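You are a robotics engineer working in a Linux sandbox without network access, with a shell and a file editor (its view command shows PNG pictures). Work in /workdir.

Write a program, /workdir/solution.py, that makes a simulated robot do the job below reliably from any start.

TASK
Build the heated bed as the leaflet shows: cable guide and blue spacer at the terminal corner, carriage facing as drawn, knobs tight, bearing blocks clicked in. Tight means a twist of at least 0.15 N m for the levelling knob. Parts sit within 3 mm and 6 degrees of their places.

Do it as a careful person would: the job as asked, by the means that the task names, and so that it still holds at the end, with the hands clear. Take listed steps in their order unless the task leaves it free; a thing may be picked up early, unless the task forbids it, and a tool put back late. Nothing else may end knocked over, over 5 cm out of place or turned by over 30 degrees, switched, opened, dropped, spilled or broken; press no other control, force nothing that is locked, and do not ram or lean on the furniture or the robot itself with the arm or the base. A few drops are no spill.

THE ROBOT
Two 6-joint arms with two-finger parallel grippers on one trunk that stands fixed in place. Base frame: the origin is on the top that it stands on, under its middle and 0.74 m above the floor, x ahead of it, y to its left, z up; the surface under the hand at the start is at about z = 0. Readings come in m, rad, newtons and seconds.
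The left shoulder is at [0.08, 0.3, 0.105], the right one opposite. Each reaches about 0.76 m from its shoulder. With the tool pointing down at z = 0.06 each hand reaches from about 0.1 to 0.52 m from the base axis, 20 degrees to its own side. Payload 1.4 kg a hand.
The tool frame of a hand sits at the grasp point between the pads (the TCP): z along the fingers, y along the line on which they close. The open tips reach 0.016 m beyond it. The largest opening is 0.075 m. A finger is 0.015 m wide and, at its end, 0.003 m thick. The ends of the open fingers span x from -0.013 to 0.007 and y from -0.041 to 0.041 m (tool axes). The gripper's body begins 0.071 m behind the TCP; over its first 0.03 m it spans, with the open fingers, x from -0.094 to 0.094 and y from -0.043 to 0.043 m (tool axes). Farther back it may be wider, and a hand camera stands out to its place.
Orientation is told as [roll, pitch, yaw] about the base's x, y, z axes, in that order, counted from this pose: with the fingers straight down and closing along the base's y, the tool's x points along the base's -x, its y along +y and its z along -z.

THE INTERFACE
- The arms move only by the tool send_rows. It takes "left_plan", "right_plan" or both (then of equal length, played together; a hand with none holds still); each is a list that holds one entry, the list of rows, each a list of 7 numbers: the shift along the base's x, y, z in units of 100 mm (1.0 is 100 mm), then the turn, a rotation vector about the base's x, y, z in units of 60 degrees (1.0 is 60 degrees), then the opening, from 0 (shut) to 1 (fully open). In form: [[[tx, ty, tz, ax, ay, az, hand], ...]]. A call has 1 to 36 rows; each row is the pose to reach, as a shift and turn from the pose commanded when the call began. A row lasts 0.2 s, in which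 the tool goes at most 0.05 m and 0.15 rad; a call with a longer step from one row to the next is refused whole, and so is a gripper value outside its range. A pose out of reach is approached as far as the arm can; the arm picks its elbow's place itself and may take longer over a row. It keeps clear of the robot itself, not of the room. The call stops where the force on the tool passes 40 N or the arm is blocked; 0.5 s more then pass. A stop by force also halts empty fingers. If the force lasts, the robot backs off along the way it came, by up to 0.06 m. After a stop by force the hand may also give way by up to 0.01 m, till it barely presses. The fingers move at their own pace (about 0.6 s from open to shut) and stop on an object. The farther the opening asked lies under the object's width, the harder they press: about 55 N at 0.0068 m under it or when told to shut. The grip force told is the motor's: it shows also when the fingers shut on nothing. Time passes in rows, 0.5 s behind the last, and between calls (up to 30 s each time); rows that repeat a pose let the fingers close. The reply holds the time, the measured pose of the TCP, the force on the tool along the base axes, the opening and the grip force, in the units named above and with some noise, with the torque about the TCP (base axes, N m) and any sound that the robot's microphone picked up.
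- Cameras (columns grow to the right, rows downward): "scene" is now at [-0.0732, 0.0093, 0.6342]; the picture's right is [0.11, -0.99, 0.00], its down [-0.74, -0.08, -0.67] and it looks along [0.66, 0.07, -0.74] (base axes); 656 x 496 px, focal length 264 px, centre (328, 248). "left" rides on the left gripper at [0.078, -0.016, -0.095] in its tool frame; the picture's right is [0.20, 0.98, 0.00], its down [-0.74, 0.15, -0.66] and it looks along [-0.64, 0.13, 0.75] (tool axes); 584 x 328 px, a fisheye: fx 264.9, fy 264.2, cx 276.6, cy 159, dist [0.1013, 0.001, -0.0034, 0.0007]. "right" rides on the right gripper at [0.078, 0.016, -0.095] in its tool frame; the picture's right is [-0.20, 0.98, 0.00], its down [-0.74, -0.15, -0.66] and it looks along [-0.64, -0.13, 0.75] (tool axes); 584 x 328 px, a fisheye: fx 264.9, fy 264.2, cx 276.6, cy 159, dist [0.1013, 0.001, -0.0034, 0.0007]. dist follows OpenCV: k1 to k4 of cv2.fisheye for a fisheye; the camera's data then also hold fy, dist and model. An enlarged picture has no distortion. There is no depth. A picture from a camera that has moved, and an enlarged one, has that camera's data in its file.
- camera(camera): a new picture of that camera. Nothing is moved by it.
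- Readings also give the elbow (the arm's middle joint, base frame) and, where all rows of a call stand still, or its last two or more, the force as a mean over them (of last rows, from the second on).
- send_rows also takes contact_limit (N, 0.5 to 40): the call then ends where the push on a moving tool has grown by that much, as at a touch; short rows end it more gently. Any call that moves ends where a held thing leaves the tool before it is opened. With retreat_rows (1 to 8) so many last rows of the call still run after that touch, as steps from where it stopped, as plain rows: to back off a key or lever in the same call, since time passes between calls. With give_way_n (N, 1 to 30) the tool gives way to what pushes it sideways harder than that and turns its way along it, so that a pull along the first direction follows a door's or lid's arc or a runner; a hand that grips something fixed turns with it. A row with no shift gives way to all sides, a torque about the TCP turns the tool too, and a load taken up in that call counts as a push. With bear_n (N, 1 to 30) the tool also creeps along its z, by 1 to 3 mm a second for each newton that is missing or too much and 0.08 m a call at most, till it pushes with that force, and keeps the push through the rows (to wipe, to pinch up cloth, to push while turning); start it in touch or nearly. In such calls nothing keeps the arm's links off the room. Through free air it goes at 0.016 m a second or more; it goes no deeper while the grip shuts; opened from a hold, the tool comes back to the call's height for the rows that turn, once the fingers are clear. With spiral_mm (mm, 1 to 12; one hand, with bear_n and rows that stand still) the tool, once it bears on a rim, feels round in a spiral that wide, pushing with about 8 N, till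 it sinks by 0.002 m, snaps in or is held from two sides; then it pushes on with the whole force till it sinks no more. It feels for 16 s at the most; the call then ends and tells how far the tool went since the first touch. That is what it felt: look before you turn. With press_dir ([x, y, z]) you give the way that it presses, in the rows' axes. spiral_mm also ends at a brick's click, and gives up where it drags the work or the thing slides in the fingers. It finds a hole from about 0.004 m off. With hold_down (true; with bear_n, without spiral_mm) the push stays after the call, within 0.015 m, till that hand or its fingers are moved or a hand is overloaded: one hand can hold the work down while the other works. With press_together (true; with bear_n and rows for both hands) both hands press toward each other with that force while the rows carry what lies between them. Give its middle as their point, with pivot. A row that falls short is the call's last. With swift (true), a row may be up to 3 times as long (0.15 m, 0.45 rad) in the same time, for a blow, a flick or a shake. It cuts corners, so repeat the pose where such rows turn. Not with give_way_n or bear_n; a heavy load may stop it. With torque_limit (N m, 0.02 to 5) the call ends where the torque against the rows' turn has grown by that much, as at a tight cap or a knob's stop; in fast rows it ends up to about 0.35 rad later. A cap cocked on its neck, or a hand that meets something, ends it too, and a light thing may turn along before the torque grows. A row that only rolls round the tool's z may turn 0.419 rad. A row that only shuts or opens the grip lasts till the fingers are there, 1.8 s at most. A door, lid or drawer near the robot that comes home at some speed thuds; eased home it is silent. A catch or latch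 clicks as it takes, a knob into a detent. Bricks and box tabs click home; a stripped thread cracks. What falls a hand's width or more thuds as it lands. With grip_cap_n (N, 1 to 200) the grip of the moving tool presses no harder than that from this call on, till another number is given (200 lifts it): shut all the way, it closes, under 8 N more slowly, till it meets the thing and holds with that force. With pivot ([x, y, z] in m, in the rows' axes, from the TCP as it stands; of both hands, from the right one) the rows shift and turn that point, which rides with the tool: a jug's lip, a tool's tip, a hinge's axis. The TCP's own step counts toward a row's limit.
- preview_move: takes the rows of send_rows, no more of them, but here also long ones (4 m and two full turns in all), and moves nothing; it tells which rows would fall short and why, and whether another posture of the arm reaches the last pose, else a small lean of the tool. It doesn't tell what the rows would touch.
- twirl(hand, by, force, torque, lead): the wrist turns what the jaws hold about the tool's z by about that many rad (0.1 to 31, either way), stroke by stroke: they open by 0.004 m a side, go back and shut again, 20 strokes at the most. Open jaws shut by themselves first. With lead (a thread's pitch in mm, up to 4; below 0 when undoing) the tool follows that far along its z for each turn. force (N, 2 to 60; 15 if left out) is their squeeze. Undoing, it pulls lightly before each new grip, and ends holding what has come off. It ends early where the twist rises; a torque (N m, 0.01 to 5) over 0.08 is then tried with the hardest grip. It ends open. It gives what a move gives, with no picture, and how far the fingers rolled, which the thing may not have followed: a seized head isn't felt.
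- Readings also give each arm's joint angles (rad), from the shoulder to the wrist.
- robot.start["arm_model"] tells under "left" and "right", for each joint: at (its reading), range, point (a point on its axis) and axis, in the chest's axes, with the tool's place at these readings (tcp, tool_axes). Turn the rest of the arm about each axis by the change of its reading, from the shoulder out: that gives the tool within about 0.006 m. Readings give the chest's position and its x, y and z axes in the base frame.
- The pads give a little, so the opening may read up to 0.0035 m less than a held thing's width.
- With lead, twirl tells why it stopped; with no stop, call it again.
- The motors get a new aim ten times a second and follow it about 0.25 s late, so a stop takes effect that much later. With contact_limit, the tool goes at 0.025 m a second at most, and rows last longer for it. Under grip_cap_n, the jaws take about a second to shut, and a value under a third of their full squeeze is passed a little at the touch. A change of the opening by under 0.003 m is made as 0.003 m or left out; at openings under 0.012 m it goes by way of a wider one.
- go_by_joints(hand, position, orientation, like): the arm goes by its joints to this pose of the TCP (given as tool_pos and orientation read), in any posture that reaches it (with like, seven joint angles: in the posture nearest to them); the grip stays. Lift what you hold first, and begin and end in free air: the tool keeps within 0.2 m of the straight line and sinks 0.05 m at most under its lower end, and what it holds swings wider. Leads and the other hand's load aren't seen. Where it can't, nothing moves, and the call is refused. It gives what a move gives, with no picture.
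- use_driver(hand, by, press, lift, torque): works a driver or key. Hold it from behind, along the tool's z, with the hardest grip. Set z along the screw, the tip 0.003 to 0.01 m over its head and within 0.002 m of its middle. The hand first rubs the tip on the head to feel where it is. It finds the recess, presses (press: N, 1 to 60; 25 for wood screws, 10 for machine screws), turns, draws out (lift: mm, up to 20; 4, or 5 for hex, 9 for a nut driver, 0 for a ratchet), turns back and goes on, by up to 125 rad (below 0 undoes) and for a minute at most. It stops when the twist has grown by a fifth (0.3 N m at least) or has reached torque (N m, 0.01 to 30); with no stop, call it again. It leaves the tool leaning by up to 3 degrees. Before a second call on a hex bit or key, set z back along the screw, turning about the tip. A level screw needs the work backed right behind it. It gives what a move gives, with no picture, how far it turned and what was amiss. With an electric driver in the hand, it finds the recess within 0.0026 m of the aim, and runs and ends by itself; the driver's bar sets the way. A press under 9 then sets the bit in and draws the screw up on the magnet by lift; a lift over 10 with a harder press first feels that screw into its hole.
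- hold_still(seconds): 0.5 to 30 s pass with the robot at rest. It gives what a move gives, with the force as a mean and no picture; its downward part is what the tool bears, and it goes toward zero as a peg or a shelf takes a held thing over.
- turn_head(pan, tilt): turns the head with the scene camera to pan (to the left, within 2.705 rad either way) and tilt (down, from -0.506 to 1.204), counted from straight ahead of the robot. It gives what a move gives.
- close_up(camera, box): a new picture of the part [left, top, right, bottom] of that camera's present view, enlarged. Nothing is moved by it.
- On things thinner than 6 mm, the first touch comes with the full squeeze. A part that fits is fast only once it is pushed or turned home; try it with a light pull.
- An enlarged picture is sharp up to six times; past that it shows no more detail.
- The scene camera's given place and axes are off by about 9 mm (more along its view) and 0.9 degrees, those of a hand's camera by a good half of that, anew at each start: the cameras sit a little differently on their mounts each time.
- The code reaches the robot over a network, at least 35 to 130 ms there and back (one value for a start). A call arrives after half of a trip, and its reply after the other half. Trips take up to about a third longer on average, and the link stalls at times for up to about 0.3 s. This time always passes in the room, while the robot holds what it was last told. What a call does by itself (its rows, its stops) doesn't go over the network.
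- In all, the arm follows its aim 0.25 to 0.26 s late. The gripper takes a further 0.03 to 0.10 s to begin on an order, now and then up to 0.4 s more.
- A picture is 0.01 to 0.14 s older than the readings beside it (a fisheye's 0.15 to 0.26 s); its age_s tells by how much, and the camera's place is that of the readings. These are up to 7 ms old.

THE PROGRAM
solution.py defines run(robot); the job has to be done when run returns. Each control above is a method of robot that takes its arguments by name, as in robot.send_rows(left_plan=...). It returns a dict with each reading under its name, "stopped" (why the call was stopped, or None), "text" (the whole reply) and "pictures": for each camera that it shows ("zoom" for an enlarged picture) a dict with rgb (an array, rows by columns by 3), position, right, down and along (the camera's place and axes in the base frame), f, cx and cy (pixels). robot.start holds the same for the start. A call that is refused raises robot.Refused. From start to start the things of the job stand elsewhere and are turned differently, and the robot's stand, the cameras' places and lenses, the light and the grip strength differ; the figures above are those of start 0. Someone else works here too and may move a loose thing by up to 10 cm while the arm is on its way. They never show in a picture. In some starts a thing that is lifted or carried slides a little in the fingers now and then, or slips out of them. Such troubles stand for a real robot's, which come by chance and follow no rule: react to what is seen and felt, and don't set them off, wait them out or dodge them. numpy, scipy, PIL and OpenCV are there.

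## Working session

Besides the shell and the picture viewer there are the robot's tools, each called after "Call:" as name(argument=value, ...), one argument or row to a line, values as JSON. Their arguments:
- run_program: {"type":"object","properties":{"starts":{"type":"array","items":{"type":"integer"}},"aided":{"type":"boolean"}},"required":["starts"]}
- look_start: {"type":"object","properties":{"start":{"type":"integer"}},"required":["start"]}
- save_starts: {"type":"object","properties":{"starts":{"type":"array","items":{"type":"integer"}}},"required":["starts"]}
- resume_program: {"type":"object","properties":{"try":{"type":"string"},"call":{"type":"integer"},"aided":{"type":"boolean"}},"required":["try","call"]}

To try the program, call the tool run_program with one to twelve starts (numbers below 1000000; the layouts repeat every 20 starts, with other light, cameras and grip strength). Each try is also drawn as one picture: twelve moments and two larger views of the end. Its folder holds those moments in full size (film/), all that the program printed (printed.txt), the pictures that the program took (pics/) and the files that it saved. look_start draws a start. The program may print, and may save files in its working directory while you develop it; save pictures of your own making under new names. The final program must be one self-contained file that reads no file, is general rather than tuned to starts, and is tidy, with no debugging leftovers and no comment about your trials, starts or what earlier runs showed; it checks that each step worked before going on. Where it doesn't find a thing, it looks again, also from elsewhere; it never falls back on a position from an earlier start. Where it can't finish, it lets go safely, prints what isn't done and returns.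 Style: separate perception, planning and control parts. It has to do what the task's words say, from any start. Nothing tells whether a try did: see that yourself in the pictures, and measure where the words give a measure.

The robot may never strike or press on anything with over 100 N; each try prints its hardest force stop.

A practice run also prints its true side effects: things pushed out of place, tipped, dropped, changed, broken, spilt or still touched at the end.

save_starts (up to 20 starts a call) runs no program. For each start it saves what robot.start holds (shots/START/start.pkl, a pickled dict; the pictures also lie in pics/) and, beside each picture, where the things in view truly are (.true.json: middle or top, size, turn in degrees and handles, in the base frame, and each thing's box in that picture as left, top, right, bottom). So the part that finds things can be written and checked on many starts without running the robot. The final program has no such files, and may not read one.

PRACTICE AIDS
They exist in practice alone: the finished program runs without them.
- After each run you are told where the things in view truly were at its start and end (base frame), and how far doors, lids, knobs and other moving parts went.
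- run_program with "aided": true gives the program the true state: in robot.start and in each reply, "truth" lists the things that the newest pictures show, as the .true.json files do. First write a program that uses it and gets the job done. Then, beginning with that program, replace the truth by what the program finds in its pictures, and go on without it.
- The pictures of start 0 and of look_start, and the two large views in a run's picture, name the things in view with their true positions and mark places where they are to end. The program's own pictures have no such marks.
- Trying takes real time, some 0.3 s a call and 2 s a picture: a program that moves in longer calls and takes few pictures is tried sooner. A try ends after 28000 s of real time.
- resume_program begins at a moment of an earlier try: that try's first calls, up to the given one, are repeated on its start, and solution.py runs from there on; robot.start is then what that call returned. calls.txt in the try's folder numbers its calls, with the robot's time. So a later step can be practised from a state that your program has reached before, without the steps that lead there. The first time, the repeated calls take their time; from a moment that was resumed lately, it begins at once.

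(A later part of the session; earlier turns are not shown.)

```bash
cd /workdir; sed -n 1,420p src/70_job.py
```

```text
# ----------------------------------------------------------------------------
# Job
# ----------------------------------------------------------------------------

Load = namedtuple("Load", "part in_tool width leg")
# Views of the bed for calibrating: swing and reach beside the bed's middle, height, yaw and tilt of the tool.
CALIBRATION_VIEWS = ((0, -0.04, 0.13, 0, 15), (0.2, -0.08, 0.08, -60, 5), (0.05, -0.05, 0.075, -95, 0),
                     (0, -0.15, 0.09, -20, -8), (0, 0.02, 0.08, 15, 28), (-0.2, -0.08, 0.08, 65, 5),
                     (0.1, -0.1, 0.1, 30, 10), (-0.1, -0.02, 0.09, -30, 20))
HEAD_VIEWS = ((0, 1.0), (-0.6, 1.0), (0.6, 1.0), (0, 0.8))
# Views of the bench from a hand: swing toward the other arm, reach and tilt of the tool.
SEARCH_VIEWS = ((10, 0.4, 25), (-30, 0.21, 0), (10, 0.21, 0), (50, 0.21, 0), (-70, 0.21, 0), (45, 0.4, 25))
WIDE_REACH = (30, 20, 12, 7, 4, 3)
KNOB_TRAVEL, THREAD_PITCH = 4.5 * MM, 0.8 * MM
SEATING_TWIST, FIRM_TWIST, CLICK_PUSH = 0.2, 0.3, 34
SAFE_HEIGHT = 60 * MM
ATTEMPTS = 12
# Where a part is tried over its place, in mm along and across the hand's heading.
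ENTRY_PROBES = ((0, 0), (0, 0), (-1, 0), (1, 0), (0, -1), (0, 1), (-2, 0), (2, 0))


def around(point, radius):
    return point + radius * np.vstack([np.eye(3), -np.eye(3)])


def surroundings(shape, place, margin):
    """Points that frame a close-up of a part."""
    return around(apply(place, shape.centre), min(shape.radius + margin, 0.06))


def look_alikes(shape, place):
    """The poses that a rough sight of a part may have mistaken for this one."""
    turns = {BLOCK: range(0, 180, 30), GUIDE: (0, -20, 20, 180), KNOB: (0, 10, 20)}.get(shape, [0])
    return [place @ pose(shape.centre) @ pose(yaw=turn * DEG) @ pose(-shape.centre)
            for turn in (turns if shape.upright is shape else (0, 180))]


def at_rest(place, floor=0.0):
    """A measured pose made level on its floor, unless the part clearly lies on something else."""
    return place if lean_of(place) > 3.5 * DEG or abs(place[2, 3] - floor) > 7 * MM else levelled(place, floor)


def seat_fault(slot, seat, place):
    """What is wrong with a part seen at a place, or None if it sits in its seat."""
    if place is None:
        return "is not seen in its place"
    error = motion_vector(invert(seat) @ place)
    if np.linalg.norm(error[:2]) > 4 * MM:
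        return "sits beside its place"
    if error[2] > (KNOB_TRAVEL if slot.shape is KNOB else 0) + 3.5 * MM:
        return "sits too high"
    if lean_of(invert(seat) @ place) > 6 * DEG:
        return "sits cocked"
    if slot.shape is GUIDE and abs(error[5]) > 3 * DEG:
        return "is turned askew"
    if slot.shape is BLOCK and not slot.pressed_home:
        return "has not clicked in"
    return None


class Workplace:
    """The robot at its bench: looks at things and moves the hands through free air."""

    def __init__(self, robot):
        self.robot, self.head, self.bench = robot, Head(robot), Bench()
        self.hands = [Hand(robot, "right"), Hand(robot, "left")]
        self.planner = Planner(self.bench, [hand.arm for hand in self.hands], self.permits)

    def hand_of(self, arm):
        return next(hand for hand in self.hands if hand.arm is arm)

    def permits(self, arm, postures):
        hand = self.hand_of(arm)
        self.clear_way(hand)
        return hand.permits(postures)

    # Moving

    def body(self, hand):
        if hand.load:
            return loaded_body(hand.arm, hand.width, hand.load.part.shape, hand.load.in_tool)
        return hand_body(hand.arm, round(max(hand.opening, hand.width), 3))

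    def clear_way(self, hand=None):
        """Parks all hands but the one given."""
        for other in self.hands:
            if other is not hand and not other.parked:
                self.travel(other, self.posture(other, np.sign(other.arm.foot[1]) * 70 * DEG, 0.22, 0.15))
                other.parked = True

    def travel(self, hand, joints, **options):
        """Takes the hand to a posture on a way that clears what is known to be on the bench."""
        path = [joints]
        if self.bench.bed is not None:
            path = self.planner.route(hand.arm, hand.joints, joints, self.body(hand), hand.load and hand.load.part)
        hand.parked = False
        hand.move(path, **options)

    @staticmethod
    def bearing(hand, place):
        """The swing and the reach of a place, counted from the arm's own axis."""
        x, y = (place[:3, 3] - hand.arm.foot)[:2]
        return np.arctan2(y, x), np.hypot(x, y)

    def posture(self, hand, swing, reach, height, yaw=0.0, tilt=10 * DEG):
        """The joint angles for a tool pose given about the arm's own axis, drawn in till it is in reach and free."""
        tools = [tool_pose(hand.arm.foot + [r * np.cos(swing), r * np.sin(swing), height], swing + yaw, tilt)
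                 for r in np.arange(max(reach, 0.19), 0.165, -0.01)]
        joints, room = hand.arm.solve(tools)
        free = room > JOINT_MARGIN
        if self.bench.bed is not None:
            obstacles = self.planner.room()
            free &= [self.body(hand).clearance(tool, obstacles) > 15 * MM for tool in tools]
        if not free.any():
            raise Trouble(f"a pose is out of the {hand.side} arm's reach")
        return joints[np.argmax(free)]

    def hover(self, hand, tool, height):
        """Comes down to a pose over the tool's, as high as asked or as the arm can."""
        self.clear_way(hand)
        heights = np.arange(height + 15 * MM, 0, -5 * MM)
        joints, room = hand.arm.solve([raised(tool, h) for h in heights])
        if room.max() <= 0.02:
            raise Trouble(f"a pose is out of the {hand.side} arm's reach")
        top = np.argmax(room > min(0.04, room.max() - 0.01))
        self.travel(hand, joints[top])
        hand.go(raised(tool, min(height, heights[top] - 8 * MM)), hold=1)

    # Seeing

    def view_from(self, hand, *posture):
        """Takes the hand to a posture; returns its wide picture from there, or None if it can't get there."""
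        self.clear_way(hand)
        hand.opening = max(hand.opening, SWEEP_OPENING)
        with suppress(Trouble):
            self.travel(hand, self.posture(hand, *posture), hold=2)
            return hand.picture()
        return None

    def fit(self, hand, shape, guess, pictures, leeway, reaches, blockers=()):
        """A shape's pose on the bench, fitted to pictures of the hand's camera."""
        to_camera = invert(hand.camera)
        blockers = hand.own_solids() + placed(blockers, to_camera)
        leeway = leeway * [1, 1, 1, 1, 1, 1 if shape.period else 0.001]
        fit = fit_pose(pictures, to_camera @ guess, shape.outline, blockers, leeway, reaches)
        log("  fit", shape.name, [shot(shape.name, p, (fit.pose, shape.outline, blockers)) for p in pictures], pstr(guess), "->", pstr(hand.camera @ fit.pose), fit.support, fit.count, np.sqrt(np.diag(fit.spread))[:3] / MM)  #dbg
        keepfit(_N[0], hand, shape, to_camera @ guess, pictures, blockers, leeway, reaches)  #dbg
        return fit._replace(pose=hand.camera @ fit.pose)

    def best_fit(self, hand, shape, guesses, *arguments):
        return max((self.fit(hand, shape, guess, *arguments) for guess in guesses), key=lambda fit: fit.support)

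    def load_solids(self, hand):
        return placed(hand.load.part.shape.solids, hand.tool @ hand.load.in_tool) if hand.load else []

    def see_bed(self, hand, wide, close):
        """The bed's pose as this hand sees it now."""
        def blockers(bed):
            return self.load_solids(hand) + self.bench.mounted_solids(bed)

        bed = self.bench.bed
        fit = self.fit(hand, BED, bed, [wide], leeway(8, 3, 1, 3), (24, 14, 8, 5, 3, 3), blockers(bed))
        bed = fit.pose
        if fit.support < 0.7 or fit.count < 40:
            own = hand.own_solids() + placed(self.load_solids(hand), invert(hand.camera))
            found = find_flat(BED, wide, hand.camera, own, leeway(8, 3, 1, 4), yaw_of(self.bench.bed))
            if found and found.support > fit.support:
                bed = hand.camera @ found.pose
            elif fit.support < 0.55 or fit.count < 40:
                raise Trouble("the heated bed is not where it was")
        bed = self.fit(hand, BED, bed, [wide, close], leeway(2, 2, 0.5, 1), (5, 3, 2), blockers(bed)).pose
        self.bench.bed = levelled(bed)
        return bed

    def see_carriage(self, hand, wide):
        """The pose of the loose carriage in a hand's picture, or None."""
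        view = wide, hand.camera, hand.own_solids()
        fit = find_flat(CARRIAGE, *view, leeway(8, 3, 1, 4)) or find_fallen_carriage(*view, self.bench.bed)
        return fit and hand.camera @ fit.pose

    def see_parts(self, hand, wide):
        """Notes the small loose parts that a hand's picture shows, and returns them."""
        blockers = hand.own_solids() + placed(self.load_solids(hand), invert(hand.camera))
        shown = self.bench.update(wide, hand.camera, blockers)
        log("  parts", shot("parts", wide), [(p.shape.name[:2], pstr(p.pose)) for p in shown])  #dbg
        return shown

    def find_bed(self):
        """Finds the bed with the scene camera; the first sight of it also sets that camera right."""
        self.clear_way()
        known = self.bench.bed
        for pan, tilt in HEAD_VIEWS:
            self.head.turn(pan, tilt)
            wide = self.head.wide()
            camera = self.head.camera(wide)
            rough = find_flat(BED, wide, camera, [], leeway(10, 15, 1.2, 4), None if known is None else yaw_of(known))
            if rough:
                close = self.head.zoom(wide, wide.pixels(rough.pose[:3, 3]), 2.6 * wide.size[1] / wide.f)
                riders = self.bench.mounted_solids(rough.pose)
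                fit = fit_pose([close], rough.pose, BED.outline, riders, leeway(5, 10, 1, 1), (8, 5, 3, 2))
                log("bed", shot("scene", close, (fit.pose, BED.outline, riders)), pstr(camera @ fit.pose), fit.support)  #dbg
                self.bench.bed = levelled(camera @ fit.pose)
                if known is None:
                    self.head.error = invert(wide.read_pose) @ self.bench.bed @ invert(fit.pose)
                return wide
        raise Trouble("the heated bed is not to be seen")

    def survey(self, wide):
        """Notes the leaflet and the loose parts that the scene camera shows."""
        camera = self.head.camera(wide)
        bed = placed(BED.rough[:1], invert(camera) @ self.bench.bed)
        surfaces = surface_map(wide, camera, bed)
        if self.bench.leaflet is None:
            self.bench.leaflet = find_leaflet(surfaces)
        if self.bench.missing(CARRIAGE):
            place, share = match_plan(surfaces, carriage_plan, 0.19, np.arange(0, 90, 5) * DEG)
            if share < 0.55:
                close = self.head.zoom(wide, wide.pixels(bed[0].centre), 2.2)
                fit = find_fallen_carriage(close, camera, [], self.bench.bed)
                log("  fallen", shot("fallen", close, *[(fit.pose, CARRIAGE.outline, [])] if fit else []), share, fit and (pstr(camera @ fit.pose), fit.support))  #dbg
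                place = fit and at_rest(camera @ fit.pose)
            if place is not None:
                self.bench.loose.append(Part(CARRIAGE, place))
        pixels = np.argwhere(np.max([shape.colour(wide.rgb) for shape in SMALL_SHAPES], axis=0) > 0.3)
        if not self.bench.mounted:
            pixels = pixels[wide.cover(bed)[tuple(pixels.T)] == 0]
        pixels = pixels[self.bench.in_sight(camera[:3, 3], wide.ground_point(camera, pixels[:, ::-1], 0.01)), ::-1]
        for _ in range(8):
            if len(pixels) < 4:
                break
            first = pixels[np.argmin(pixels.sum(1))]
            group = pixels[(abs(pixels - first) < wide.size / 4.5).all(1)]
            middle = (group.min(0) + group.max(0)) / 2
            close = self.head.zoom(wide, middle, 2.8)
            shown = self.bench.update(close, camera, [])  #dbg
            log("  tile", shot("tile", close), [(p.shape.name[:2], pstr(p.pose)) for p in shown])  #dbg
            #fin self.bench.update(close, camera, [])
            pixels = pixels[(abs(pixels - middle) > wide.size / 6.5).any(1)]

    def search(self):
        """Looks over the bench from one place after another, till all parts are found."""
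        for pan, tilt in HEAD_VIEWS[:3]:
            if self.bench.complete():
                return
            self.clear_way()
            self.head.turn(pan, tilt)
            self.survey(self.head.wide())
        for hand, (swing, reach, tilt) in product(self.hands, SEARCH_VIEWS):
            if self.bench.complete():
                return
            wide = self.view_from(hand, -np.sign(hand.arm.foot[1]) * swing * DEG, reach, 0.15, 0, tilt * DEG)
            if wide:
                self.see_parts(hand, wide)
                place = self.see_carriage(hand, wide) if self.bench.missing(CARRIAGE) else None
                if place is not None:
                    self.bench.loose.append(Part(CARRIAGE, at_rest(place)))

    def calibrate(self, hand):
        """Learns how the arm and its camera differ from their readings, from views of the bed."""
        bed, views = self.bench.bed, []
        swing, reach = self.bearing(hand, bed)
        for aside, farther, height, yaw, tilt in CALIBRATION_VIEWS:
            wide = self.view_from(hand, swing + aside, min(reach, 0.46) + farther, height, yaw * DEG, tilt * DEG)
            fit = wide and self.fit(hand, BED, bed, [wide], leeway(20, 20, 3.5, 3.5), (50, 35, 20, 10, 6, 4, 3, 2))
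            if fit and fit.support > 0.75 and fit.count > 100:
                views.append((hand.joints, bed @ invert(fit.pose) @ hand.camera))
                misfits = hand.arm.calibrate(views)
                log("  misfits", misfits, hand.arm.errors[:6] / DEG, hand.arm.errors[6:9] / MM, hand.arm.errors[12:15] / MM)  #dbg
                if (misfits < 4).sum() >= 6:
                    return
        if len(views) < 4:
            raise Trouble(f"the {hand.side} hand's camera does not make out the bed")

    def prepare(self):
        """Finds the things and calibrates both arms."""
        self.survey(self.find_bed())
        log("leaflet", self.bench.leaflet is not None and pstr(self.bench.leaflet), self.bench.complete())  #dbg
        for hand in reversed(self.hands):
            self.calibrate(hand)


class Job(Workplace):
    """The steps of the leaflet.  stance is the one being tried, which is blamed if there is trouble."""

    def __init__(self, robot):
        super().__init__(robot)
        self.stance, self.upset = None, False

    # Taking

    def measure(self, hand, part, place, wide):
        """The shape in which a part lies near a place before the hand's camera, and its fit."""
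        def fit_near(shape, near):
            fit = self.best_fit(hand, shape, look_alikes(shape, near), pictures, leeway(4, 2, 0.3, 12), *others)
            if fit.support < 0.85:
                leaning = self.best_fit(hand, shape, [fit.pose, near], pictures, leeway(5, 6, 6, 12), *others)
                fit = likelier(fit, leaning)
            return shape, fit

        close = hand.picture(surroundings(part.shape, place, 6 * MM))
        pictures, reaches = ([wide, close], (5, 3, 3)) if part.shape is CARRIAGE else ([close], WIDE_REACH)
        others = reaches, self.bench.beside(part.shape, place, part)
        choices = [fit_near(part.shape, place)]
        if choices[0][1].support < 0.85:
            for shape in [shape for kind in SMALL_KINDS if part.shape in kind for shape in kind]:
                sightings = find_small_parts(close, hand.camera, hand.own_solids(), lambda *_: place[2, 3], [[shape]])
                choices += [fit_near(shape, sighting.pose) for sighting in sightings]
        return max(choices, key=lambda choice: choice[1].support + 0.08 * (choice[0] in SMALL_SHAPES))

    def examine(self, hand, part):
        """Measures a part that lies before the hand's camera; returns by how much it seems higher than it is."""
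        wide = hand.picture()
        if part.shape is CARRIAGE:
            place = self.see_carriage(hand, wide)
        else:
            self.see_parts(hand, wide)
            place = part.pose if part in self.bench.loose else None
        if place is not None:
            part.shape, fit = self.measure(hand, part, place, wide)
            if fit.support > 0.6:
                part.pose = at_rest(fit.pose, part.pose[2, 3])
                return fit.pose[2, 3] - part.pose[2, 3]
        self.bench.loose = [other for other in self.bench.loose if other is not part]
        raise Trouble(f"the {part.shape.name} is not seen where it was")

    def inspect(self, part):
        """Measures a part from close above, since it may not lie as it seemed to; returns the part."""
        for hand in sorted(self.hands, key=lambda hand: self.bearing(hand, part.pose)[1]):
            if self.view_from(hand, *self.bearing(hand, part.pose), 0.08, 0, 10 * DEG):
                self.examine(hand, part)
                break
        return part

    def approach(self, slot):
        """Brings a hand over a part for the slot; returns the hand and the leg as that hand sees it."""
        parts = self.bench.parts(slot.shape)
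        for _ in range(5):
            leg = self.planner.leg(parts, slot) or self.planner.leg([self.inspect(part) for part in parts], slot)
            if not leg:
                raise Trouble(f"no hand can take the {slot.shape.name} where it lies and bring it to its place")
            hand, parts, shape, self.stance = self.hand_of(leg.take.hold.arm), [leg.part], leg.part.shape, leg.take
            log("leg", slot.name, hand.side, leg.take.hold.yaw, leg.take.hold.tilt / DEG, pstr(leg.part.pose), "relay" if not leg.slot else "", pstr(leg.leave.place), leg.take.merit, leg.leave.merit)  #dbg
            hand.opening = grip_width(shape, leg.take.hold) + TAKING_GAP
            self.hover(hand, leg.take.tool, LOOK_HEIGHT)
            height = self.examine(hand, leg.part)
            leg = leg.part.shape is shape and self.planner.amended(leg)
            if leg and ground_gap(leg.take.tool, hand.tool) < 0.02 and angle_between(leg.take.tool, hand.tool) < 0.3:
                return hand, leg._replace(take=leg.take._replace(place=raised(leg.take.place, height)))
        raise Trouble(f"no settled way to take the {slot.shape.name}")

    def grasp(self, hand, leg):
        """Comes down on the leg's part and closes the fingers on it."""
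        shape, place, grip = leg.part.shape, leg.take.place, GRIPS[leg.part.shape]
        goal = place @ grasp_offset(shape, leg.take.hold)
        hand.go(raised(goal, shape.height - grip.point[2] * MM + 6 * MM))
        hand.centre(goal, 2 * MM, 3)
        if not hand.lower(raised(goal, MM), 8 * MM):
            raise Trouble(f"the fingers met something on their way to the {shape.name}")
        hand.centre(goal, MM, 3, slack=1.5 * MM)
        close = hand.picture(surroundings(shape, place, 5 * MM))
        fit = self.fit(hand, shape, place, [close], leeway(2, 1.5, 0.3, 3), (20, 10, 5, 3),
                       self.bench.beside(shape, place, leg.slot if leg.slot in self.bench.mounted else leg.part))
        if fit.support < 0.5 or ground_gap(fit.pose, place) > 4 * MM:
            raise Trouble(f"the {shape.name} has moved")
        hand.grip(0, grip_cap_n=grip.squeeze)
        narrowest = min([*grip.widths.values(), *grip.spare.values()]) * MM
        if not narrowest - 5 * MM < hand.width < grip_width(shape, leg.take.hold) + 3 * MM:
            raise Trouble(f"the fingers did not close on the {shape.name}")
        in_tool = invert(hand.tool) @ fit.pose
        in_tool[1, 3] -= apply(in_tool, np.array(grip.point) * MM)[1]
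        hand.load = Load(leg.part, in_tool, hand.width, leg)

    def see_load(self, hand, pictures=None):
        """Measures how the part lies in the fingers, in which it may have slid."""
        shape, guess = hand.load.part.shape, hand.tool @ hand.load.in_tool
        pictures = pictures or [hand.picture(surroundings(shape, guess, 5 * MM))]
        blockers = self.bench.beside(shape, guess, hand.load.leg.slot)
        fit = self.fit(hand, shape, guess, pictures, leeway(1, 0.7, 0.7, 4), (12, 6, 4, 3), blockers)
        if fit.support < 0.7:
            guesses = [raised(guess, height * MM) for height in (0, -4, 3)]
            slid = self.best_fit(hand, shape, guesses, pictures, leeway(3, 3, 5, 5), WIDE_REACH, blockers)
            fit = likelier(fit, slid)
        if fit.support < 0.4:
            raise Trouble(f"the {shape.name} is not seen in the fingers")
        log("  in tool", pstr(hand.load.in_tool), "->", pstr(invert(hand.tool) @ fit.pose), motion_vector(invert(guess) @ fit.pose) / np.repeat([MM, DEG], 3))  #dbg
        hand.load = hand.load._replace(in_tool=invert(hand.tool) @ fit.pose)

    def let_go(self, hand, height):
        hand.relax()
        hand.grip(grip_width(hand.load.part.shape, hand.load.leg.take.hold) + LEAVING_GAP)
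        hand.load = None
        hand.rise(height)

    def put_down(self, hand, stance):
        """Stands the held part on the table."""
        part, self.stance = hand.load.part, stance
        self.hover(hand, stance.place @ invert(hand.load.in_tool), 12 * MM)
        with suppress(Trouble):
            self.see_load(hand)
        hand.lower(raised(stance.place @ invert(hand.load.in_tool), -3 * MM), 3 * MM, 4.0)
        place, shape = hand.tool @ hand.load.in_tool, part.shape
        if lean_of(stance.place) > 45 * DEG:
            place, shape = place @ shape.rest, shape.upright
        self.bench.loose.append(Part(shape, levelled(place)))
        self.let_go(hand, apply(hand.tool @ hand.load.in_tool, part.shape.corners)[:, 2].max() + 5 * MM)

    # Mounting

    def sight(self, hand, slot, twin):
        """Measures the held part and the bed; returns the tool's pose for the part seated as its twin."""
        held = apply(hand.tool @ hand.load.in_tool, slot.shape.hull.corners)
        seat = apply(self.bench.bed, slot.seat[:3, 3])
        wide = hand.picture()
        if slot.shape is CARRIAGE:
            close = hand.picture(around(seat + 0.02 * UP, 0.06))
            self.see_load(hand, [wide, close])
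        else:
            close = hand.picture(np.vstack([held, around(seat, 0.025)]))
```

```bash
cd /workdir; sed -n 420,700p src/70_job.py
```

```text
            close = hand.picture(np.vstack([held, around(seat, 0.025)]))
            self.see_load(hand, [close])
        return self.see_bed(hand, wide, close) @ twin @ invert(hand.load.in_tool)

    def is_threaded(self, hand, slot, seat):
        """Whether the held part has gone onto its stud, rather than slid or tipped in the fingers on top of it."""
        if not GRIPS[slot.shape].yields:
            return True
        self.see_load(hand)
        error = motion_vector(invert(seat) @ hand.tool @ hand.load.in_tool)
        log("  threaded", (error - np.r_[0, 0, slot.entry, 0, 0, 0]) / np.repeat([MM, DEG], 3))  #dbg
        return error[2] < slot.entry - 1.6 * MM and np.linalg.norm(error[3:5]) < 7 * DEG

    def engage(self, hand, slot, twin):
        """Lowers the held part till it has entered its slot; returns the tool's pose for the part seated."""
        goal = self.bench.bed @ twin @ invert(hand.load.in_tool)
        for _ in range(2):
            self.hover(hand, goal, slot.entry + ENTRY_GAP)
            goal = self.sight(hand, slot, twin)
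            if ground_gap(goal, hand.tool) < 15 * MM:
                break
        for aside in ENTRY_PROBES:
            hand.go(raised(goal, slot.entry + 4 * MM), hold=1)
            goal = self.sight(hand, slot, twin)
            seat = goal @ hand.load.in_tool
            points = apply(hand.load.in_tool, STUDS if slot.shape is CARRIAGE else np.zeros(3))
            aim = pose(apply(pose(yaw=tool_yaw(goal)), np.r_[aside, 0] * MM)) @ goal
            hand.centre(raised(aim, slot.entry + 2.5 * MM), 0.45 * MM, 6, points, 1.5 * MM)
            log("  centred", ((apply(aim, points) - apply(hand.tool, points)) / MM).ravel())  #dbg
            sunk = hand.lower(raised(aim, slot.entry - (2.6 if slot.shape is BLOCK else 3.2) * MM), 2 * MM)
            if sunk and self.is_threaded(hand, slot, seat):
                return goal
            log("  STALL", ((apply(aim, points) - apply(hand.tool, points)) / MM).ravel())  #dbg
            hand.rise(ENTRY_GAP)
        raise Trouble(f"the {slot.name} does not go on")

    def push_home(self, hand, slot, twin, goal):
        """Takes a part that has entered its slot down to its seat and lets go."""
        if slot.shape is BLOCK:
            slot.pressed_home = hand.press(goal, CLICK_PUSH)
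            log("  pressed", slot.pressed_home, difference(goal, hand.tool) / np.repeat([MM, DEG], 3))  #dbg
            if not slot.pressed_home and hand.tool[2, 3] - self.sight(hand, slot, twin)[2, 3] > slot.entry - MM:
                raise Trouble(f"the {slot.name} does not go into its pocket")
        else:
            seat = goal @ hand.load.in_tool
            hand.lower(raised(goal, KNOB_TRAVEL if slot.shape is KNOB else -MM), 6 * MM, play=MM)
            log("  down", difference(goal, hand.tool) / np.repeat([MM, DEG], 3))  #dbg
            if hand.tool[2, 3] - goal[2, 3] > 4 * MM and not self.is_threaded(hand, slot, seat):
                raise Trouble(f"the {slot.name} jams on its stud")
        self.bench.mounted.add(slot)
        self.let_go(hand, slot.entry + 10 * MM)

    def see_seat(self, hand, slot):
        """The poses of a slot's seat and of its part as the hand sees them; the latter is None if it isn't there."""
        shape, wide = slot.shape, hand.picture()
        close = hand.picture(surroundings(shape, self.bench.bed @ slot.seat, 15 * MM))
        bed = self.see_bed(hand, wide, close)
        seat, pictures = bed @ slot.seat, [wide, close] if shape is CARRIAGE else [close]
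        blockers = placed(BED.studs + BED.raised[1:], bed) + self.bench.mounted_solids(bed, slot)
        likely = [pose(KNOB_TRAVEL / 2 * UP, turn * DEG) for turn in (0, 10, 20)] if shape is KNOB else [np.eye(4)]
        fit = self.best_fit(hand, shape, seat @ likely, pictures, leeway(1, 2, 1, 8), WIDE_REACH[1:], blockers)
        if fit.support < 0.6:
            turns = {GUIDE: (0, -25, 25), KNOB: (0, 15)}.get(shape, [0])
            others = [pose(share * slot.entry * UP, turn * DEG) for share in (0.1, 0.55, 1) for turn in turns]
            other = self.best_fit(hand, shape, seat @ others, pictures, leeway(3, 4, 3, 12), WIDE_REACH, blockers)
            fit = likelier(fit, other)
        log("  seat", slot.name, motion_vector(invert(seat) @ fit.pose) / np.repeat([MM, DEG], 3), fit.support)  #dbg
        return seat, fit.pose if fit.support > 0.45 else None

    def check_seat(self, hand, slot):
        fault = seat_fault(slot, *self.see_seat(hand, slot))
        if fault:
            raise Trouble(f"the {slot.name} {fault}")

    def mend(self, slot):
        """Looks again at a slot that should be filled and sets its part right; returns False if it is empty."""
        self.stance = stance = self.planner.best_stance(self.planner.mountings(slot))
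        hand, twin = self.hand_of(stance.hold.arm), invert(self.bench.bed) @ stance.place
        hand.opening = grip_width(slot.shape, stance.hold) + LEAVING_GAP + 2 * MM
        self.hover(hand, stance.tool, slot.entry + 1.5 * ENTRY_GAP)
        seat, place = self.see_seat(hand, slot)
        if place is None or not seat_fault(slot, seat, place):
            return place is not None
        turn = invert(slot.seat) @ twin
        self.grasp(hand, Leg(Part(slot.shape, place), stance._replace(place=place @ turn), stance, slot))
        goal, height = seat @ turn @ invert(hand.load.in_tool), place[2, 3] - seat[2, 3]
        if height < slot.entry - 2 * MM and ground_gap(place, seat) < 4 * MM and lean_of(place) < 6 * DEG:
            hand.centre(goal, 0.6 * MM, 5, apply(hand.load.in_tool, slot.shape.hull.corners))
        else:
            self.bench.mounted.remove(slot)
            hand.rise(slot.entry + ENTRY_GAP - height)
            goal = self.engage(hand, slot, twin)
        self.push_home(hand, slot, twin, goal)
        self.check_seat(hand, slot)
        return True

    def fill(self, slot):
        """Fetches a part and mounts it, by way of other spots on the table if need be."""
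        if slot in self.bench.mounted:
            if self.mend(slot):
                return
            self.bench.mounted.remove(slot)
        for _ in range(6):
            self.search()
            if not self.bench.parts(slot.shape):
                # It may be in its slot after all, so the next attempt looks there first.
                self.bench.mounted.add(slot)
                raise Trouble(f"no {slot.shape.name} is to be seen")
            hand, leg = self.approach(slot)
            self.grasp(hand, leg)
            self.bench.loose.remove(leg.part)
            hand.rise(18 * MM)
            checkpoint(self, "held " + slot.name)  #dbg
            if leg.slot:
                self.stance, twin = leg.leave, invert(self.bench.bed) @ leg.leave.place
                self.push_home(hand, slot, twin, self.engage(hand, slot, twin))
                return self.check_seat(hand, slot)
            self.put_down(hand, leg.leave)
        raise Trouble(f"no hand gets the {slot.name} to its place")

    # Screwing

    def see_knob(self, hand, place):
        """The middle of the underside of a knob that sits on its stud near this place."""
        guesses = [pose(place, turn * DEG) for turn in (0, 10, 20)]
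        close = hand.picture(surroundings(KNOB, guesses[0], 11 * MM))
        fit = self.best_fit(hand, KNOB, guesses, [close], leeway(3, 2, 0.5, 12), WIDE_REACH)
        if fit.support < 0.5:
            raise Trouble("the knob is not seen on its stud")
        return fit.pose[:3, 3]

    def stroke(self, hand, tools, drift):
        """Grips a knob and turns it through the tool poses, ending shifted by drift; returns whether it got tight."""
        hand.grip(0, grip_cap_n=200)
        tools = tools.copy()
        tools[:, :3, 3] += np.linspace(hand.tool[:3, 3] - tools[0, :3, 3], drift, len(tools))
        postures, twists = hand.arm.postures(tools), []
        if hand.follow(postures[2::2], pace=2, swift=True, torque_limit=SEATING_TWIST):
            for posture in postures[np.argmin(abs(postures[:, 5] - hand.joints[5])) + 1:]:
                hand.send(hand.line(hand.aim, posture + hand.sag, 1.0))
                twists.append(hand.twist)
                if hand.twist > 2 * FIRM_TWIST or len(twists) > 2 and min(twists[-3:]) > FIRM_TWIST:
                    hand.relax()
                    return True
        return False

    def tighten(self, slot):
        """Screws a knob down, stroke by stroke, till it is tight on the carriage."""
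        place = apply(self.bench.bed, slot.seat[:3, 3]) + KNOB_TRAVEL / 2 * UP
        sweep = self.planner.sweep(slot, place)
        hand = self.hand_of(sweep.hold.arm)
        log("sweep", hand.side, len(sweep.tools), sweep.hold.tilt / DEG, sweep.merit)  #dbg
        self.stance = Stance(sweep.merit, sweep.hold, pose(place), pose(place) @ sweep.tools[0])
        hand.opening = SWEEP_OPENING
        self.hover(hand, self.stance.tool, 20 * MM)
        place = home = self.see_knob(hand, place)
        hand.centre(pose(place) @ sweep.tools[0], 2 * MM, 3)
        advance = THREAD_PITCH * len(sweep.tools) * SWEEP_STEP / (2 * np.pi)
        for _ in range(int(2.5 * KNOB_TRAVEL / advance)):
            tools = pose(place) @ sweep.tools
            hand.centre(tools[0], 2 * MM, 6, slack=2 * MM)
            log("stroke", _, place / MM, difference(tools[0], hand.tool) / np.repeat([MM, DEG], 3), truth_knob())  #dbg
            tight = self.stroke(hand, tools, np.r_[(home - place)[:2], -advance])
            hand.grip(SWEEP_OPENING)
            if tight:
                hand.rise(25 * MM)
                seat, knob = self.see_seat(hand, slot)
                if knob is None or knob[2, 3] - seat[2, 3] > 0.55 * KNOB_TRAVEL:
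                    raise Trouble(f"the {slot.name} has stuck before it is down")
                return
            back = hand.arm.postures(tools[::3])
            reached = np.argmin(abs(back[:, 5] - hand.joints[5]))
            hand.move(back[max(reached - 1, 0)::-1], hold=1, pace=3, swift=True)
            place = self.see_knob(hand, place)
        raise Trouble(f"the {slot.name} does not get tight")

    # The whole

    def install(self, slot):
        self.fill(slot)
        if slot.shape is KNOB:
            self.tighten(slot)

    def recover(self):
        """Empties the hands, lifts them and looks at what lies before them."""
        for hand in [hand for hand in self.hands if not hand.parked]:
            hand.relax()
            slot = hand.load and hand.load.leg.slot
            if slot in self.bench.mounted or not hand.holds():
                if slot:
                    self.bench.mounted.add(slot)
                hand.grip(max(hand.width + LEAVING_GAP, hand.opening))
                hand.load = None
            if hand.tips[2] < SAFE_HEIGHT:
                hand.rise(SAFE_HEIGHT - hand.tips[2])
            if hand.load:
                self.put_down(hand, self.planner.spot_for(hand.load.part, hand.load.leg.take))
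            if self.bench.bed is not None:
                self.see_parts(hand, hand.picture())

    def persist(self, action, *arguments, attempts=ATTEMPTS):
        """Tries an action several times, with a recovery after each trouble; returns whether it worked."""
        for attempt in range(attempts):
            try:
                self.stance = None
                if self.upset:
                    self.recover()
                    self.upset = False
                if attempt % 4 == 3:
                    self.survey(self.find_bed())
                action(*arguments)
                return True
            except (Trouble, self.robot.Refused, ValueError) as trouble:
                print(f"trouble: {trouble}")
                log("TROUBLE", action.__name__, trouble, "" if isinstance(trouble, Trouble) else traceback.format_exc())  #dbg
                checkpoint(self, "trouble %d" % _N[1])  #dbg
                self.upset = True
                self.planner.failed += [self.stance] * bool(self.stance)
        return False

    def build(self):
        """Goes through the leaflet's steps; returns the names of the parts that are not built in."""
        steps = self.bench.steps
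        undone = [slot for step in steps for slot in step]
        if getattr(self, "resumed", 0): undone = [slot for slot in undone if slot.name not in _DONE]  #dbg
        if getattr(self, "resumed", 0) or self.persist(self.prepare, attempts=3):  #dbg
        #fin if self.persist(self.prepare, attempts=3):
            checkpoint(self, "prepared")  #dbg
            for step in steps:
                if step[0].shape is CARRIAGE:
                    # The guide turns freely till it is clamped, and the fingers have worked beside it.
                    self.persist(self.mend, steps[0][0], attempts=3)
                for slot in sorted(step, key=lambda slot: -(self.bench.bed @ slot.seat)[1, 3]):
                    if slot not in undone: continue  #dbg
                    if not self.persist(self.install, slot):
                        return [slot.name for slot in undone]
                    undone.remove(slot)
                    _DONE.append(slot.name)  #dbg
                    checkpoint(self, slot.name)  #dbg
            undone = [slot for slot in steps[-1] if not self.persist(self.fill, slot)]
        return [slot.name for slot in undone]

    def leave(self):
        """Parks both hands; what one can't put away is set down right below it."""
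        if self.persist(self.clear_way, attempts=3):
            return
        for hand in self.hands:
            with suppress(Trouble):
                if hand.load:
                    hand.lower(raised(hand.tool, -hand.tips[2]), 5 * MM)
                    self.let_go(hand, SAFE_HEIGHT)


def run(robot):
    job = Job(robot)
    undone = job.build()
    job.leave()
    print("not done: " + ", ".join(undone) if undone else "the heated bed is built")
```

```bash
cd /workdir; cat src/30_find.py; cat src/20_fit.py
```

```text
Sighting = namedtuple("Sighting", "shape pose overlap")
BENCH_ZONE = np.array([[-0.06, -0.68], [0.74, 0.64]])
CELL = 4 * MM


def on_bench(points):
    return ((points[..., :2] > BENCH_ZONE[0]) & (points[..., :2] < BENCH_ZONE[1])).all(-1)


def bench_grid():
    x, y = np.meshgrid(*(np.arange(low, high, CELL) for low, high in BENCH_ZONE.T), indexing="ij")
    return np.stack([x, y, np.full_like(x, 2 * MM)], -1)


def surface_map(picture, camera, blockers):
    """The bench from above: for each cell, whether it is black, pale or bare table (1), not so (-1) or unseen (0)."""
    points = apply(invert(camera), bench_grid())
    pixels = np.clip(picture.pixels(points), 0, picture.size - 1)
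    columns, rows = np.moveaxis(pixels.astype(int), -1, 0)
    seen = picture.shows(points) & (picture.cover(blockers)[rows, columns] == 0) & (points[..., 2] < picture.f * 0.004)
    rgb = picture.colours(pixels)
    warm = ramp(warmth(rgb), 0.12, 0.2)
    bare = rgb.mean(-1)[seen & (warm > 0.5)]
    black = ramp(rgb.mean(-1) / (np.median(bare) if len(bare) else 170), 0.42, 0.3)
    classes = np.stack([black, (1 - black) * (1 - warm), (1 - black) * warm])
    return ((2 * classes - 1) * seen).astype(np.float32)


def bed_plan(x, y):
    side = np.maximum(abs(x), abs(y))
    return [(side > 0.068) & (side < 0.106), 0.5 * (side < 0.058), (side > 0.114) & (side < 0.135)]


def plan_gap(solids, x, y):
    """How far points of a plan lie outside the solids' footprints."""
    return np.min([solid.distance(np.stack([x, y, np.full_like(x, solid.centre[2])], -1)) for solid in solids], axis=0)


def carriage_plan(x, y):
    gap = plan_gap(CARRIAGE.plate, x, y)
    return [0 * x, 0 * x, ((gap > 4 * MM) & (gap < 20 * MM)) * 0.6 - (gap < 0)]


def fallen_carriage_plan(x, y):
    """The carriage told by its black frames and clamp alone, whatever it lies on."""
    walls = plan_gap(CARRIAGE.frames, x, y)
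    black = (walls > -2.9 * MM) & (walls < 2 * MM) | (plan_gap([CARRIAGE.clamp], x, y) < 1.5 * MM)
    return [np.where(black, 2.0, -1.0 * (plan_gap(CARRIAGE.plate, x, y) < 0)), 0 * x, 0 * x]


def leaflet_plan(x, y):
    sheet = (abs(y) < 0.213) & (x > 0) & (x < 0.02)
    return [0 * x, sheet, (abs(y) < 0.26) & (abs(x) < 0.02) & ~sheet]


def match_plan(surfaces, plan, radius, yaws):
    """The pose at which a plan view fits the surface map best, and the share of it that does."""
    steps = np.arange(-int(radius / CELL), int(radius / CELL) + 1) * CELL
    x, y = np.meshgrid(steps, steps, indexing="ij")
    best = (-np.inf, None)
    for yaw in yaws:
        kernels = np.array(plan(x * np.cos(yaw) + y * np.sin(yaw), y * np.cos(yaw) - x * np.sin(yaw)), np.float32)
        scores = sum(cv2.filter2D(surface, -1, kernel, borderType=cv2.BORDER_CONSTANT)
                     for surface, kernel in zip(surfaces, kernels) if kernel.any()) / abs(kernels).sum()
        if scores.max() > best[0]:
            cell = np.unravel_index(scores.argmax(), scores.shape)
            best = (scores.max(), pose([*(BENCH_ZONE[0] + CELL * np.array(cell)), 0], yaw))
    return best[1], best[0]


def terminal_shown(picture, bed):
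    """How red the picture is where a bed of the camera's frame has its terminal."""
    top = apply(bed, np.array([[(x, y, 12) for x in range(-58, -32, 4) for y in (96, 106)]]) * MM)
    return (RED(picture.colours(picture.pixels(top))) * picture.shows(top)).mean()


def fit_flat(shape, picture, guess, blockers, leeway):
    """Fits the bed or the carriage from a guess in the camera's frame that may be a centimetre off."""
    reach = int(np.clip(12 * MM * picture.f / np.linalg.norm(guess[:3, 3]), 9, 40))
    return fit_pose([picture], guess, shape.outline, blockers, leeway, (reach, reach, max(6, reach // 2), 5, 3, 3))


def find_flat(shape, picture, camera, blockers, leeway, yaw=None):
    """Searches a picture for the bed or the carriage; returns its fit in the camera's frame, or None.

    Which way it faces is told from the picture, unless its yaw is roughly known.
    """
    plan = bed_plan if shape is BED else carriage_plan
    rough, share = match_plan(surface_map(picture, camera, blockers), plan, 0.19, np.arange(0, 90, 5) * DEG)
    if share < 0.15:
        return None
    guesses = [rough @ pose(yaw=quarter * 90 * DEG) for quarter in range(4)]
    fits = [fit_flat(shape, picture, invert(camera) @ guess, blockers, leeway)
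            for guess in guesses if yaw is None or abs(wrap(yaw_of(guess) - yaw)) <= 45 * DEG]
    merits = np.array([terminal_shown(picture, fit.pose) if shape is BED else fit.support for fit in fits])
    best = fits[merits.argmax()]
    clear = np.count_nonzero(merits > merits.max() - (0.3 if shape is BED else 0.06)) == 1
    return best if clear and best.support > 0.55 and best.count > 60 else None


def find_fallen_carriage(picture, camera, blockers, bed):
    """The fit in the camera's frame of a carriage that lies across the bed, or None."""
    fits = []
    for height in (8 * MM, 20 * MM):
        surfaces = surface_map(picture, raised(camera, -height), blockers)
        surfaces *= np.linalg.norm(bench_grid() - bed[:3, 3], axis=-1) < 0.3
        rough = raised(match_plan(surfaces, fallen_carriage_plan, 0.14, np.arange(0, 360, 6) * DEG)[0], height)
        fits.append(fit_flat(CARRIAGE, picture, invert(camera) @ rough, blockers, leeway(10, 8, 5, 5)))
    best = max(fits, key=lambda fit: fit.support)
    return best if best.support > 0.55 and best.count > 60 else None


def find_leaflet(surfaces):
    """The middle of the leaflet's lower edge, with x pointing behind it, or None."""
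    place, share = match_plan(surfaces, leaflet_plan, 0.28, np.arange(-40, 41, 2) * DEG)
    return place if share > 0.4 else None


def match_blob(picture, camera, shape, blob, unknown, floor):
    """The pose on a floor in which a shape's silhouette overlaps a blob of pixels best."""
    rows, columns = np.nonzero(blob)
    middle = np.array([columns.mean(), rows.mean()])
    to_camera = invert(camera)
    span = int(1.5 * shape.radius * picture.f / apply(to_camera, picture.ground_point(camera, middle, 0.01))[2]) + 4
    window = picture.window(middle, span)
    blob, known, corner = blob[window.area], ~unknown[window.area], window.corner
    best = Sighting(shape, None, 0.0)
    for yaw in np.arange(0, shape.period or DEG, 15 * DEG):
        stance = pose(floor * UP, yaw)
        centre, aim = apply(stance, shape.centre), middle.copy()
        for _ in range(3):
            place = pose(picture.ground_point(camera, aim, centre[2]) - centre) @ stance
            whole = window.cover(placed(shape.fillers + shape.solids, to_camera @ place)) > 0
            rows, columns = np.nonzero(whole & known)
            if len(rows) < 0.45 * whole.sum() or not len(rows):
                break
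            overlap = (whole & blob).sum() / ((whole & known) | blob).sum()
            if overlap > best.overlap:
                best = Sighting(shape, place, overlap)
            aim += middle - corner - [columns.mean(), rows.mean()]
    return best


def coloured(picture, shape):
    """The pixels of a shape's colour, and the gaps between them that are too dark to have any."""
    mask = shape.colour(picture.rgb) > 0.5
    bridged = cv2.morphologyEx(mask.astype(np.uint8), cv2.MORPH_CLOSE, np.ones((13, 13), np.uint8))
    return mask | (bridged > 0) & (picture.rgb.max(-1) < 24)


def find_small_parts(picture, camera, blockers, floor_under, kinds=SMALL_KINDS):
    """Sightings of small parts; each kind is a list of the shapes in which one may lie, the likeliest first.

    floor_under(shape, eye, sight) gives the height of what a part rests on that
    is seen along a sight line (a function of height), or None where none can be.
    """
    unknown = cv2.dilate(picture.cover(blockers), np.ones((5, 5), np.uint8)) > 0
    sightings = []
    for kind in kinds:
        shape = kind[0].upright
        mask = (coloured(picture, shape) & ~unknown).astype(np.uint8)
        count, labels, boxes, middles = cv2.connectedComponentsWithStats(mask)
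        for label in range(1, count):
            sight = partial(picture.ground_point, camera, middles[label])
            radius = shape.radius * picture.f / np.linalg.norm(sight(shape.centre[2]) - camera[:3, 3])
            if radius < 4 or boxes[label, cv2.CC_STAT_AREA] < 0.3 * radius ** 2:
                continue
            floor = floor_under(shape, camera[:3, 3], sight)
            if floor is None:
                continue
            blob = np.zeros(mask.shape, np.uint8)
            contours = cv2.findContours((labels == label).astype(np.uint8), cv2.RETR_EXTERNAL, cv2.CHAIN_APPROX_SIMPLE)
            blob = cv2.drawContours(blob, contours[0], -1, 1, cv2.FILLED) > 0
            for lying in kind:
                sighting = match_blob(picture, camera, lying, blob, unknown, floor)
                if sighting.overlap > (0.5 if lying is shape else 0.65):
                    sightings.append(sighting)
                    unknown = unknown | blob
                    break
    return sightings


# ----------------------------------------------------------------------------
# Perception
# ----------------------------------------------------------------------------

Fit = namedtuple("Fit", "pose support count spread")
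TABLE_TINT = np.array([1.0, 0.90, 0.71])


def camera_pose(data):
    u, _, v = np.linalg.svd(np.c_[data["right"], data["down"], data["along"]])
    return pose(data["position"], rotation=u @ v)


def white_balance(table_pixels):
    """Channel gains that give the table top its usual tint."""
    pixels = table_pixels.reshape(-1, 3).astype(float)
    pixels = pixels[(pixels[:, 0] > 1.04 * pixels[:, 2]) & (pixels[:, 0] < 2.1 * pixels[:, 2])
                    & (pixels[:, 1] > 70)]
    if len(pixels) < 50:
        return np.ones(3)
    gains = TABLE_TINT / np.median(pixels / pixels[:, 1:2], axis=0)
    return gains / gains[1]


class Picture:
    """An undistorted, white-balanced picture with the camera's pose as it was read."""

    def __init__(self, data, gains):
        self.rgb = (data["rgb"] * gains).astype(np.float32)
        self.f = data["f"]
        self.middle = np.array([data["cx"], data["cy"]]) - 0.5
        self.size = np.array(self.rgb.shape[1::-1])
        self.read_pose = camera_pose(data)

    def pixels(self, points):
        """Where points of the camera's frame appear."""
        return self.f * points[..., :2] / np.maximum(points[..., 2:], MM) + self.middle

    def shows(self, points, border=4):
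        pixels = self.pixels(points)
        return (points[..., 2] > 0.02) & ((pixels >= border) & (pixels < self.size - border)).all(-1)

    def colours(self, pixels):
        grid = pixels.astype(np.float32)
        return cv2.remap(self.rgb, grid[..., 0], grid[..., 1], cv2.INTER_LINEAR, borderMode=cv2.BORDER_REPLICATE)

    def ground_point(self, camera, pixel, height):
        """Where a pixel's sight line comes down to the given height."""
        ray = (pixel - self.middle) / self.f @ camera[:3, :2].T + camera[:3, 2]
        return camera[:3, 3] + ray * (height - camera[2, 3]) / np.minimum(ray[..., 2:], -1e-6)

    def window(self, middle, span):
        """The part of the picture around a pixel."""
        part = copy(self)
        part.corner = np.maximum(middle.astype(int) - span, 0)
        part.area = np.s_[part.corner[1]:int(middle[1]) + span, part.corner[0]:int(middle[0]) + span]
        part.rgb, part.middle = self.rgb[part.area], self.middle - part.corner
        return part

    def cover(self, solids):
        """The mask of the pixels that solids of the camera's frame cover."""
        mask = np.zeros(self.rgb.shape[:2], np.uint8)
        for solid in solids:
            if solid.corners[:, 2].max() > 0.01:
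                outline = cv2.convexHull(np.clip(self.pixels(solid.corners), -3e4, 3e4).astype(np.float32))
                outline -= 0.6 * unit(outline - outline.mean(0))
                cv2.fillConvexPoly(mask, (outline * 16).round().astype(np.int32), 1, cv2.LINE_8, 4)
        return mask


def find_edges(picture, pixels, normals, reach, test):
    """Searches along each normal for the colour step that passes the test.

    Returns the offsets in pixels and whether such a step was found.
    """
    depth = 3 if reach < 9 else 6
    steps = np.arange(-reach - depth, reach + depth + 1.0)
    line = pixels[:, None] + steps[None, :, None] * normals[:, None]
    aside = normals[:, None, ::-1] * [1, -1]
    profile = sum(picture.colours(line + k * aside) for k in (-1, 0, 1)) / 3

    def mean(shifts):
        return sum(profile[:, depth + k:depth + k + 2 * reach + 1] for k in shifts) / len(shifts)

    inner, outer = mean(range(-depth, -1)), mean(range(2, depth + 1))
    passed = test(inner, outer)
    contrast = np.maximum(((mean([1]) - mean([-1])) * unit(outer - inner)).sum(-1), 0)
    offsets = steps[depth:-depth]
    best = np.argmax(passed * np.sqrt(contrast) * np.exp(-0.5 * (offsets / reach) ** 2), axis=1)
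    rows = np.arange(len(best))
    window = profile[rows[:, None], best[:, None] + depth + np.arange(-3, 4)]
    rise = np.maximum(np.diff(np.einsum("nkc,nc->nk", window, (outer - inner)[rows, best])), 0)
    weight = np.maximum(rise - 0.3 * rise.max(1, keepdims=True), 0)
    fine = weight @ np.arange(-2.5, 3) / (weight.sum(1) + 1e-9)
    return offsets[best] + fine, (passed[rows, best] > 0.35) & (contrast[rows, best] > 3)


def match_edges(picture, guess, outline, blockers, reach):
    """Pairs the visible edge samples of a model with edges in the picture.

    Each row holds the model's point, the pixel found, the edge's normal and a
    weight, which is nought where nothing was found.
    """
    back = invert(guess)
    eye, blockers = back[:3, 3], placed(blockers, back)
    rows = [np.zeros((0, 8))]
    for edges, test, weight in outline(eye, picture.f, reach):
        edges = unhidden(edges[picture.shows(apply(guess, edges[:, :3]))], blockers, eye, MM)
        if not len(edges):
            continue
        pixels = picture.pixels(apply(guess, edges[:, :3]))
        along, out = (picture.pixels(apply(guess, edges[:, :3] + 0.1 * MM * unit(edges[:, k:k + 3]))) - pixels
                      for k in (3, 6))
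        normals = unit(along[:, ::-1] * [1, -1])
        normals *= np.where((normals * out).sum(1) < 0, -1, 1)[:, None]
        offsets, found = find_edges(picture, pixels, normals, reach, test)
        rows.append(np.c_[edges[:, :3], pixels + offsets[:, None] * normals, normals, weight * found])
    return np.vstack(rows)


def fit_pose(pictures, guess, outline, blockers, leeway, reaches):
    """Fits a model's pose in the camera's frame to pictures taken from one place.

    leeway holds the standard deviations of the guess along and about the
    model's axes; reaches are the search ranges of the rounds, in pixels.
    """
    current = guess
    stiffness = np.diag(1 / np.square(leeway))
    for reach in reaches:
        matches = [match_edges(picture, current, outline, blockers, reach) for picture in pictures]
        focal = np.concatenate([np.full(len(m), p.f) for m, p in zip(matches, pictures)])
        sights = np.vstack([(m[:, 3:5] - p.middle) / p.f for m, p in zip(matches, pictures)])
        matches = np.vstack(matches)
        points, normals, weights = matches[:, :3], matches[:, 5:7], matches[:, 7]
        if np.count_nonzero(weights) < 12:
            return Fit(guess, 0.0, 0, np.diag(np.square(leeway)))
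        scale = max(0.6, reach / 3)
        # Neighbouring samples err alike, so together they count as some hundred independent ones.
        share = min(1.0, 150 / weights.sum()) / (0.6 * scale) ** 2
        for width in (3 * scale, 2 * scale, scale, scale):
            seen = apply(current, points)
            flat = seen[:, :2] / seen[:, 2:]
            errors = focal * ((flat - sights) * normals).sum(1)
            pull = (focal / seen[:, 2])[:, None] * np.c_[normals, -(normals * flat).sum(1)] @ current[:3, :3]
            jacobian = np.c_[pull, np.cross(points, pull)]
            trust = share * weights / (1 + (errors / width) ** 2) ** 2
            normal = jacobian.T @ (jacobian * trust[:, None]) + stiffness
            gradient = jacobian.T @ (trust * errors) + stiffness @ motion_vector(invert(guess) @ current)
            current = current @ motion(-np.linalg.solve(normal, gradient))
    good = (weights > 0) & (abs(errors) < np.maximum(1.2, 0.3 * MM * focal / seen[:, 2]))
    return Fit(current, good.mean(), int(good.sum()), np.linalg.inv(normal))


def leeway(shift, height, lean, turn):
    """Standard deviations of a guessed pose, given in mm and degrees."""
    return np.array([shift * MM, shift * MM, height * MM, lean * DEG, lean * DEG, turn * DEG])


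def likelier(plain, odd):
    """Of two fits the plain one, unless the odd one is clearly the better."""
    return odd if odd.support > plain.support + 0.1 else plain


def fisheye_box(lens, points):
    """The square part of a hand camera's picture that holds the points of its frame."""
    aside = np.linalg.norm(points[:, :2], axis=1) + 1e-9
    angle = np.arctan2(aside, points[:, 2])
    bent = angle * (1 + sum(k * angle ** (2 * n + 2) for n, k in enumerate(lens["dist"])))
    pixels = points[:, :2] * (bent / aside)[:, None] * [lens["f"], lens["fy"]] + [lens["cx"], lens["cy"]]
    half = np.clip(np.ptp(pixels, axis=0).max() / 2 + 12, 45, 160)
    middle = np.clip((pixels.min(0) + pixels.max(0)) / 2, half, np.array([584, 328]) - half)
    return [int(round(value)) for value in np.r_[middle - half, middle + half]]
```

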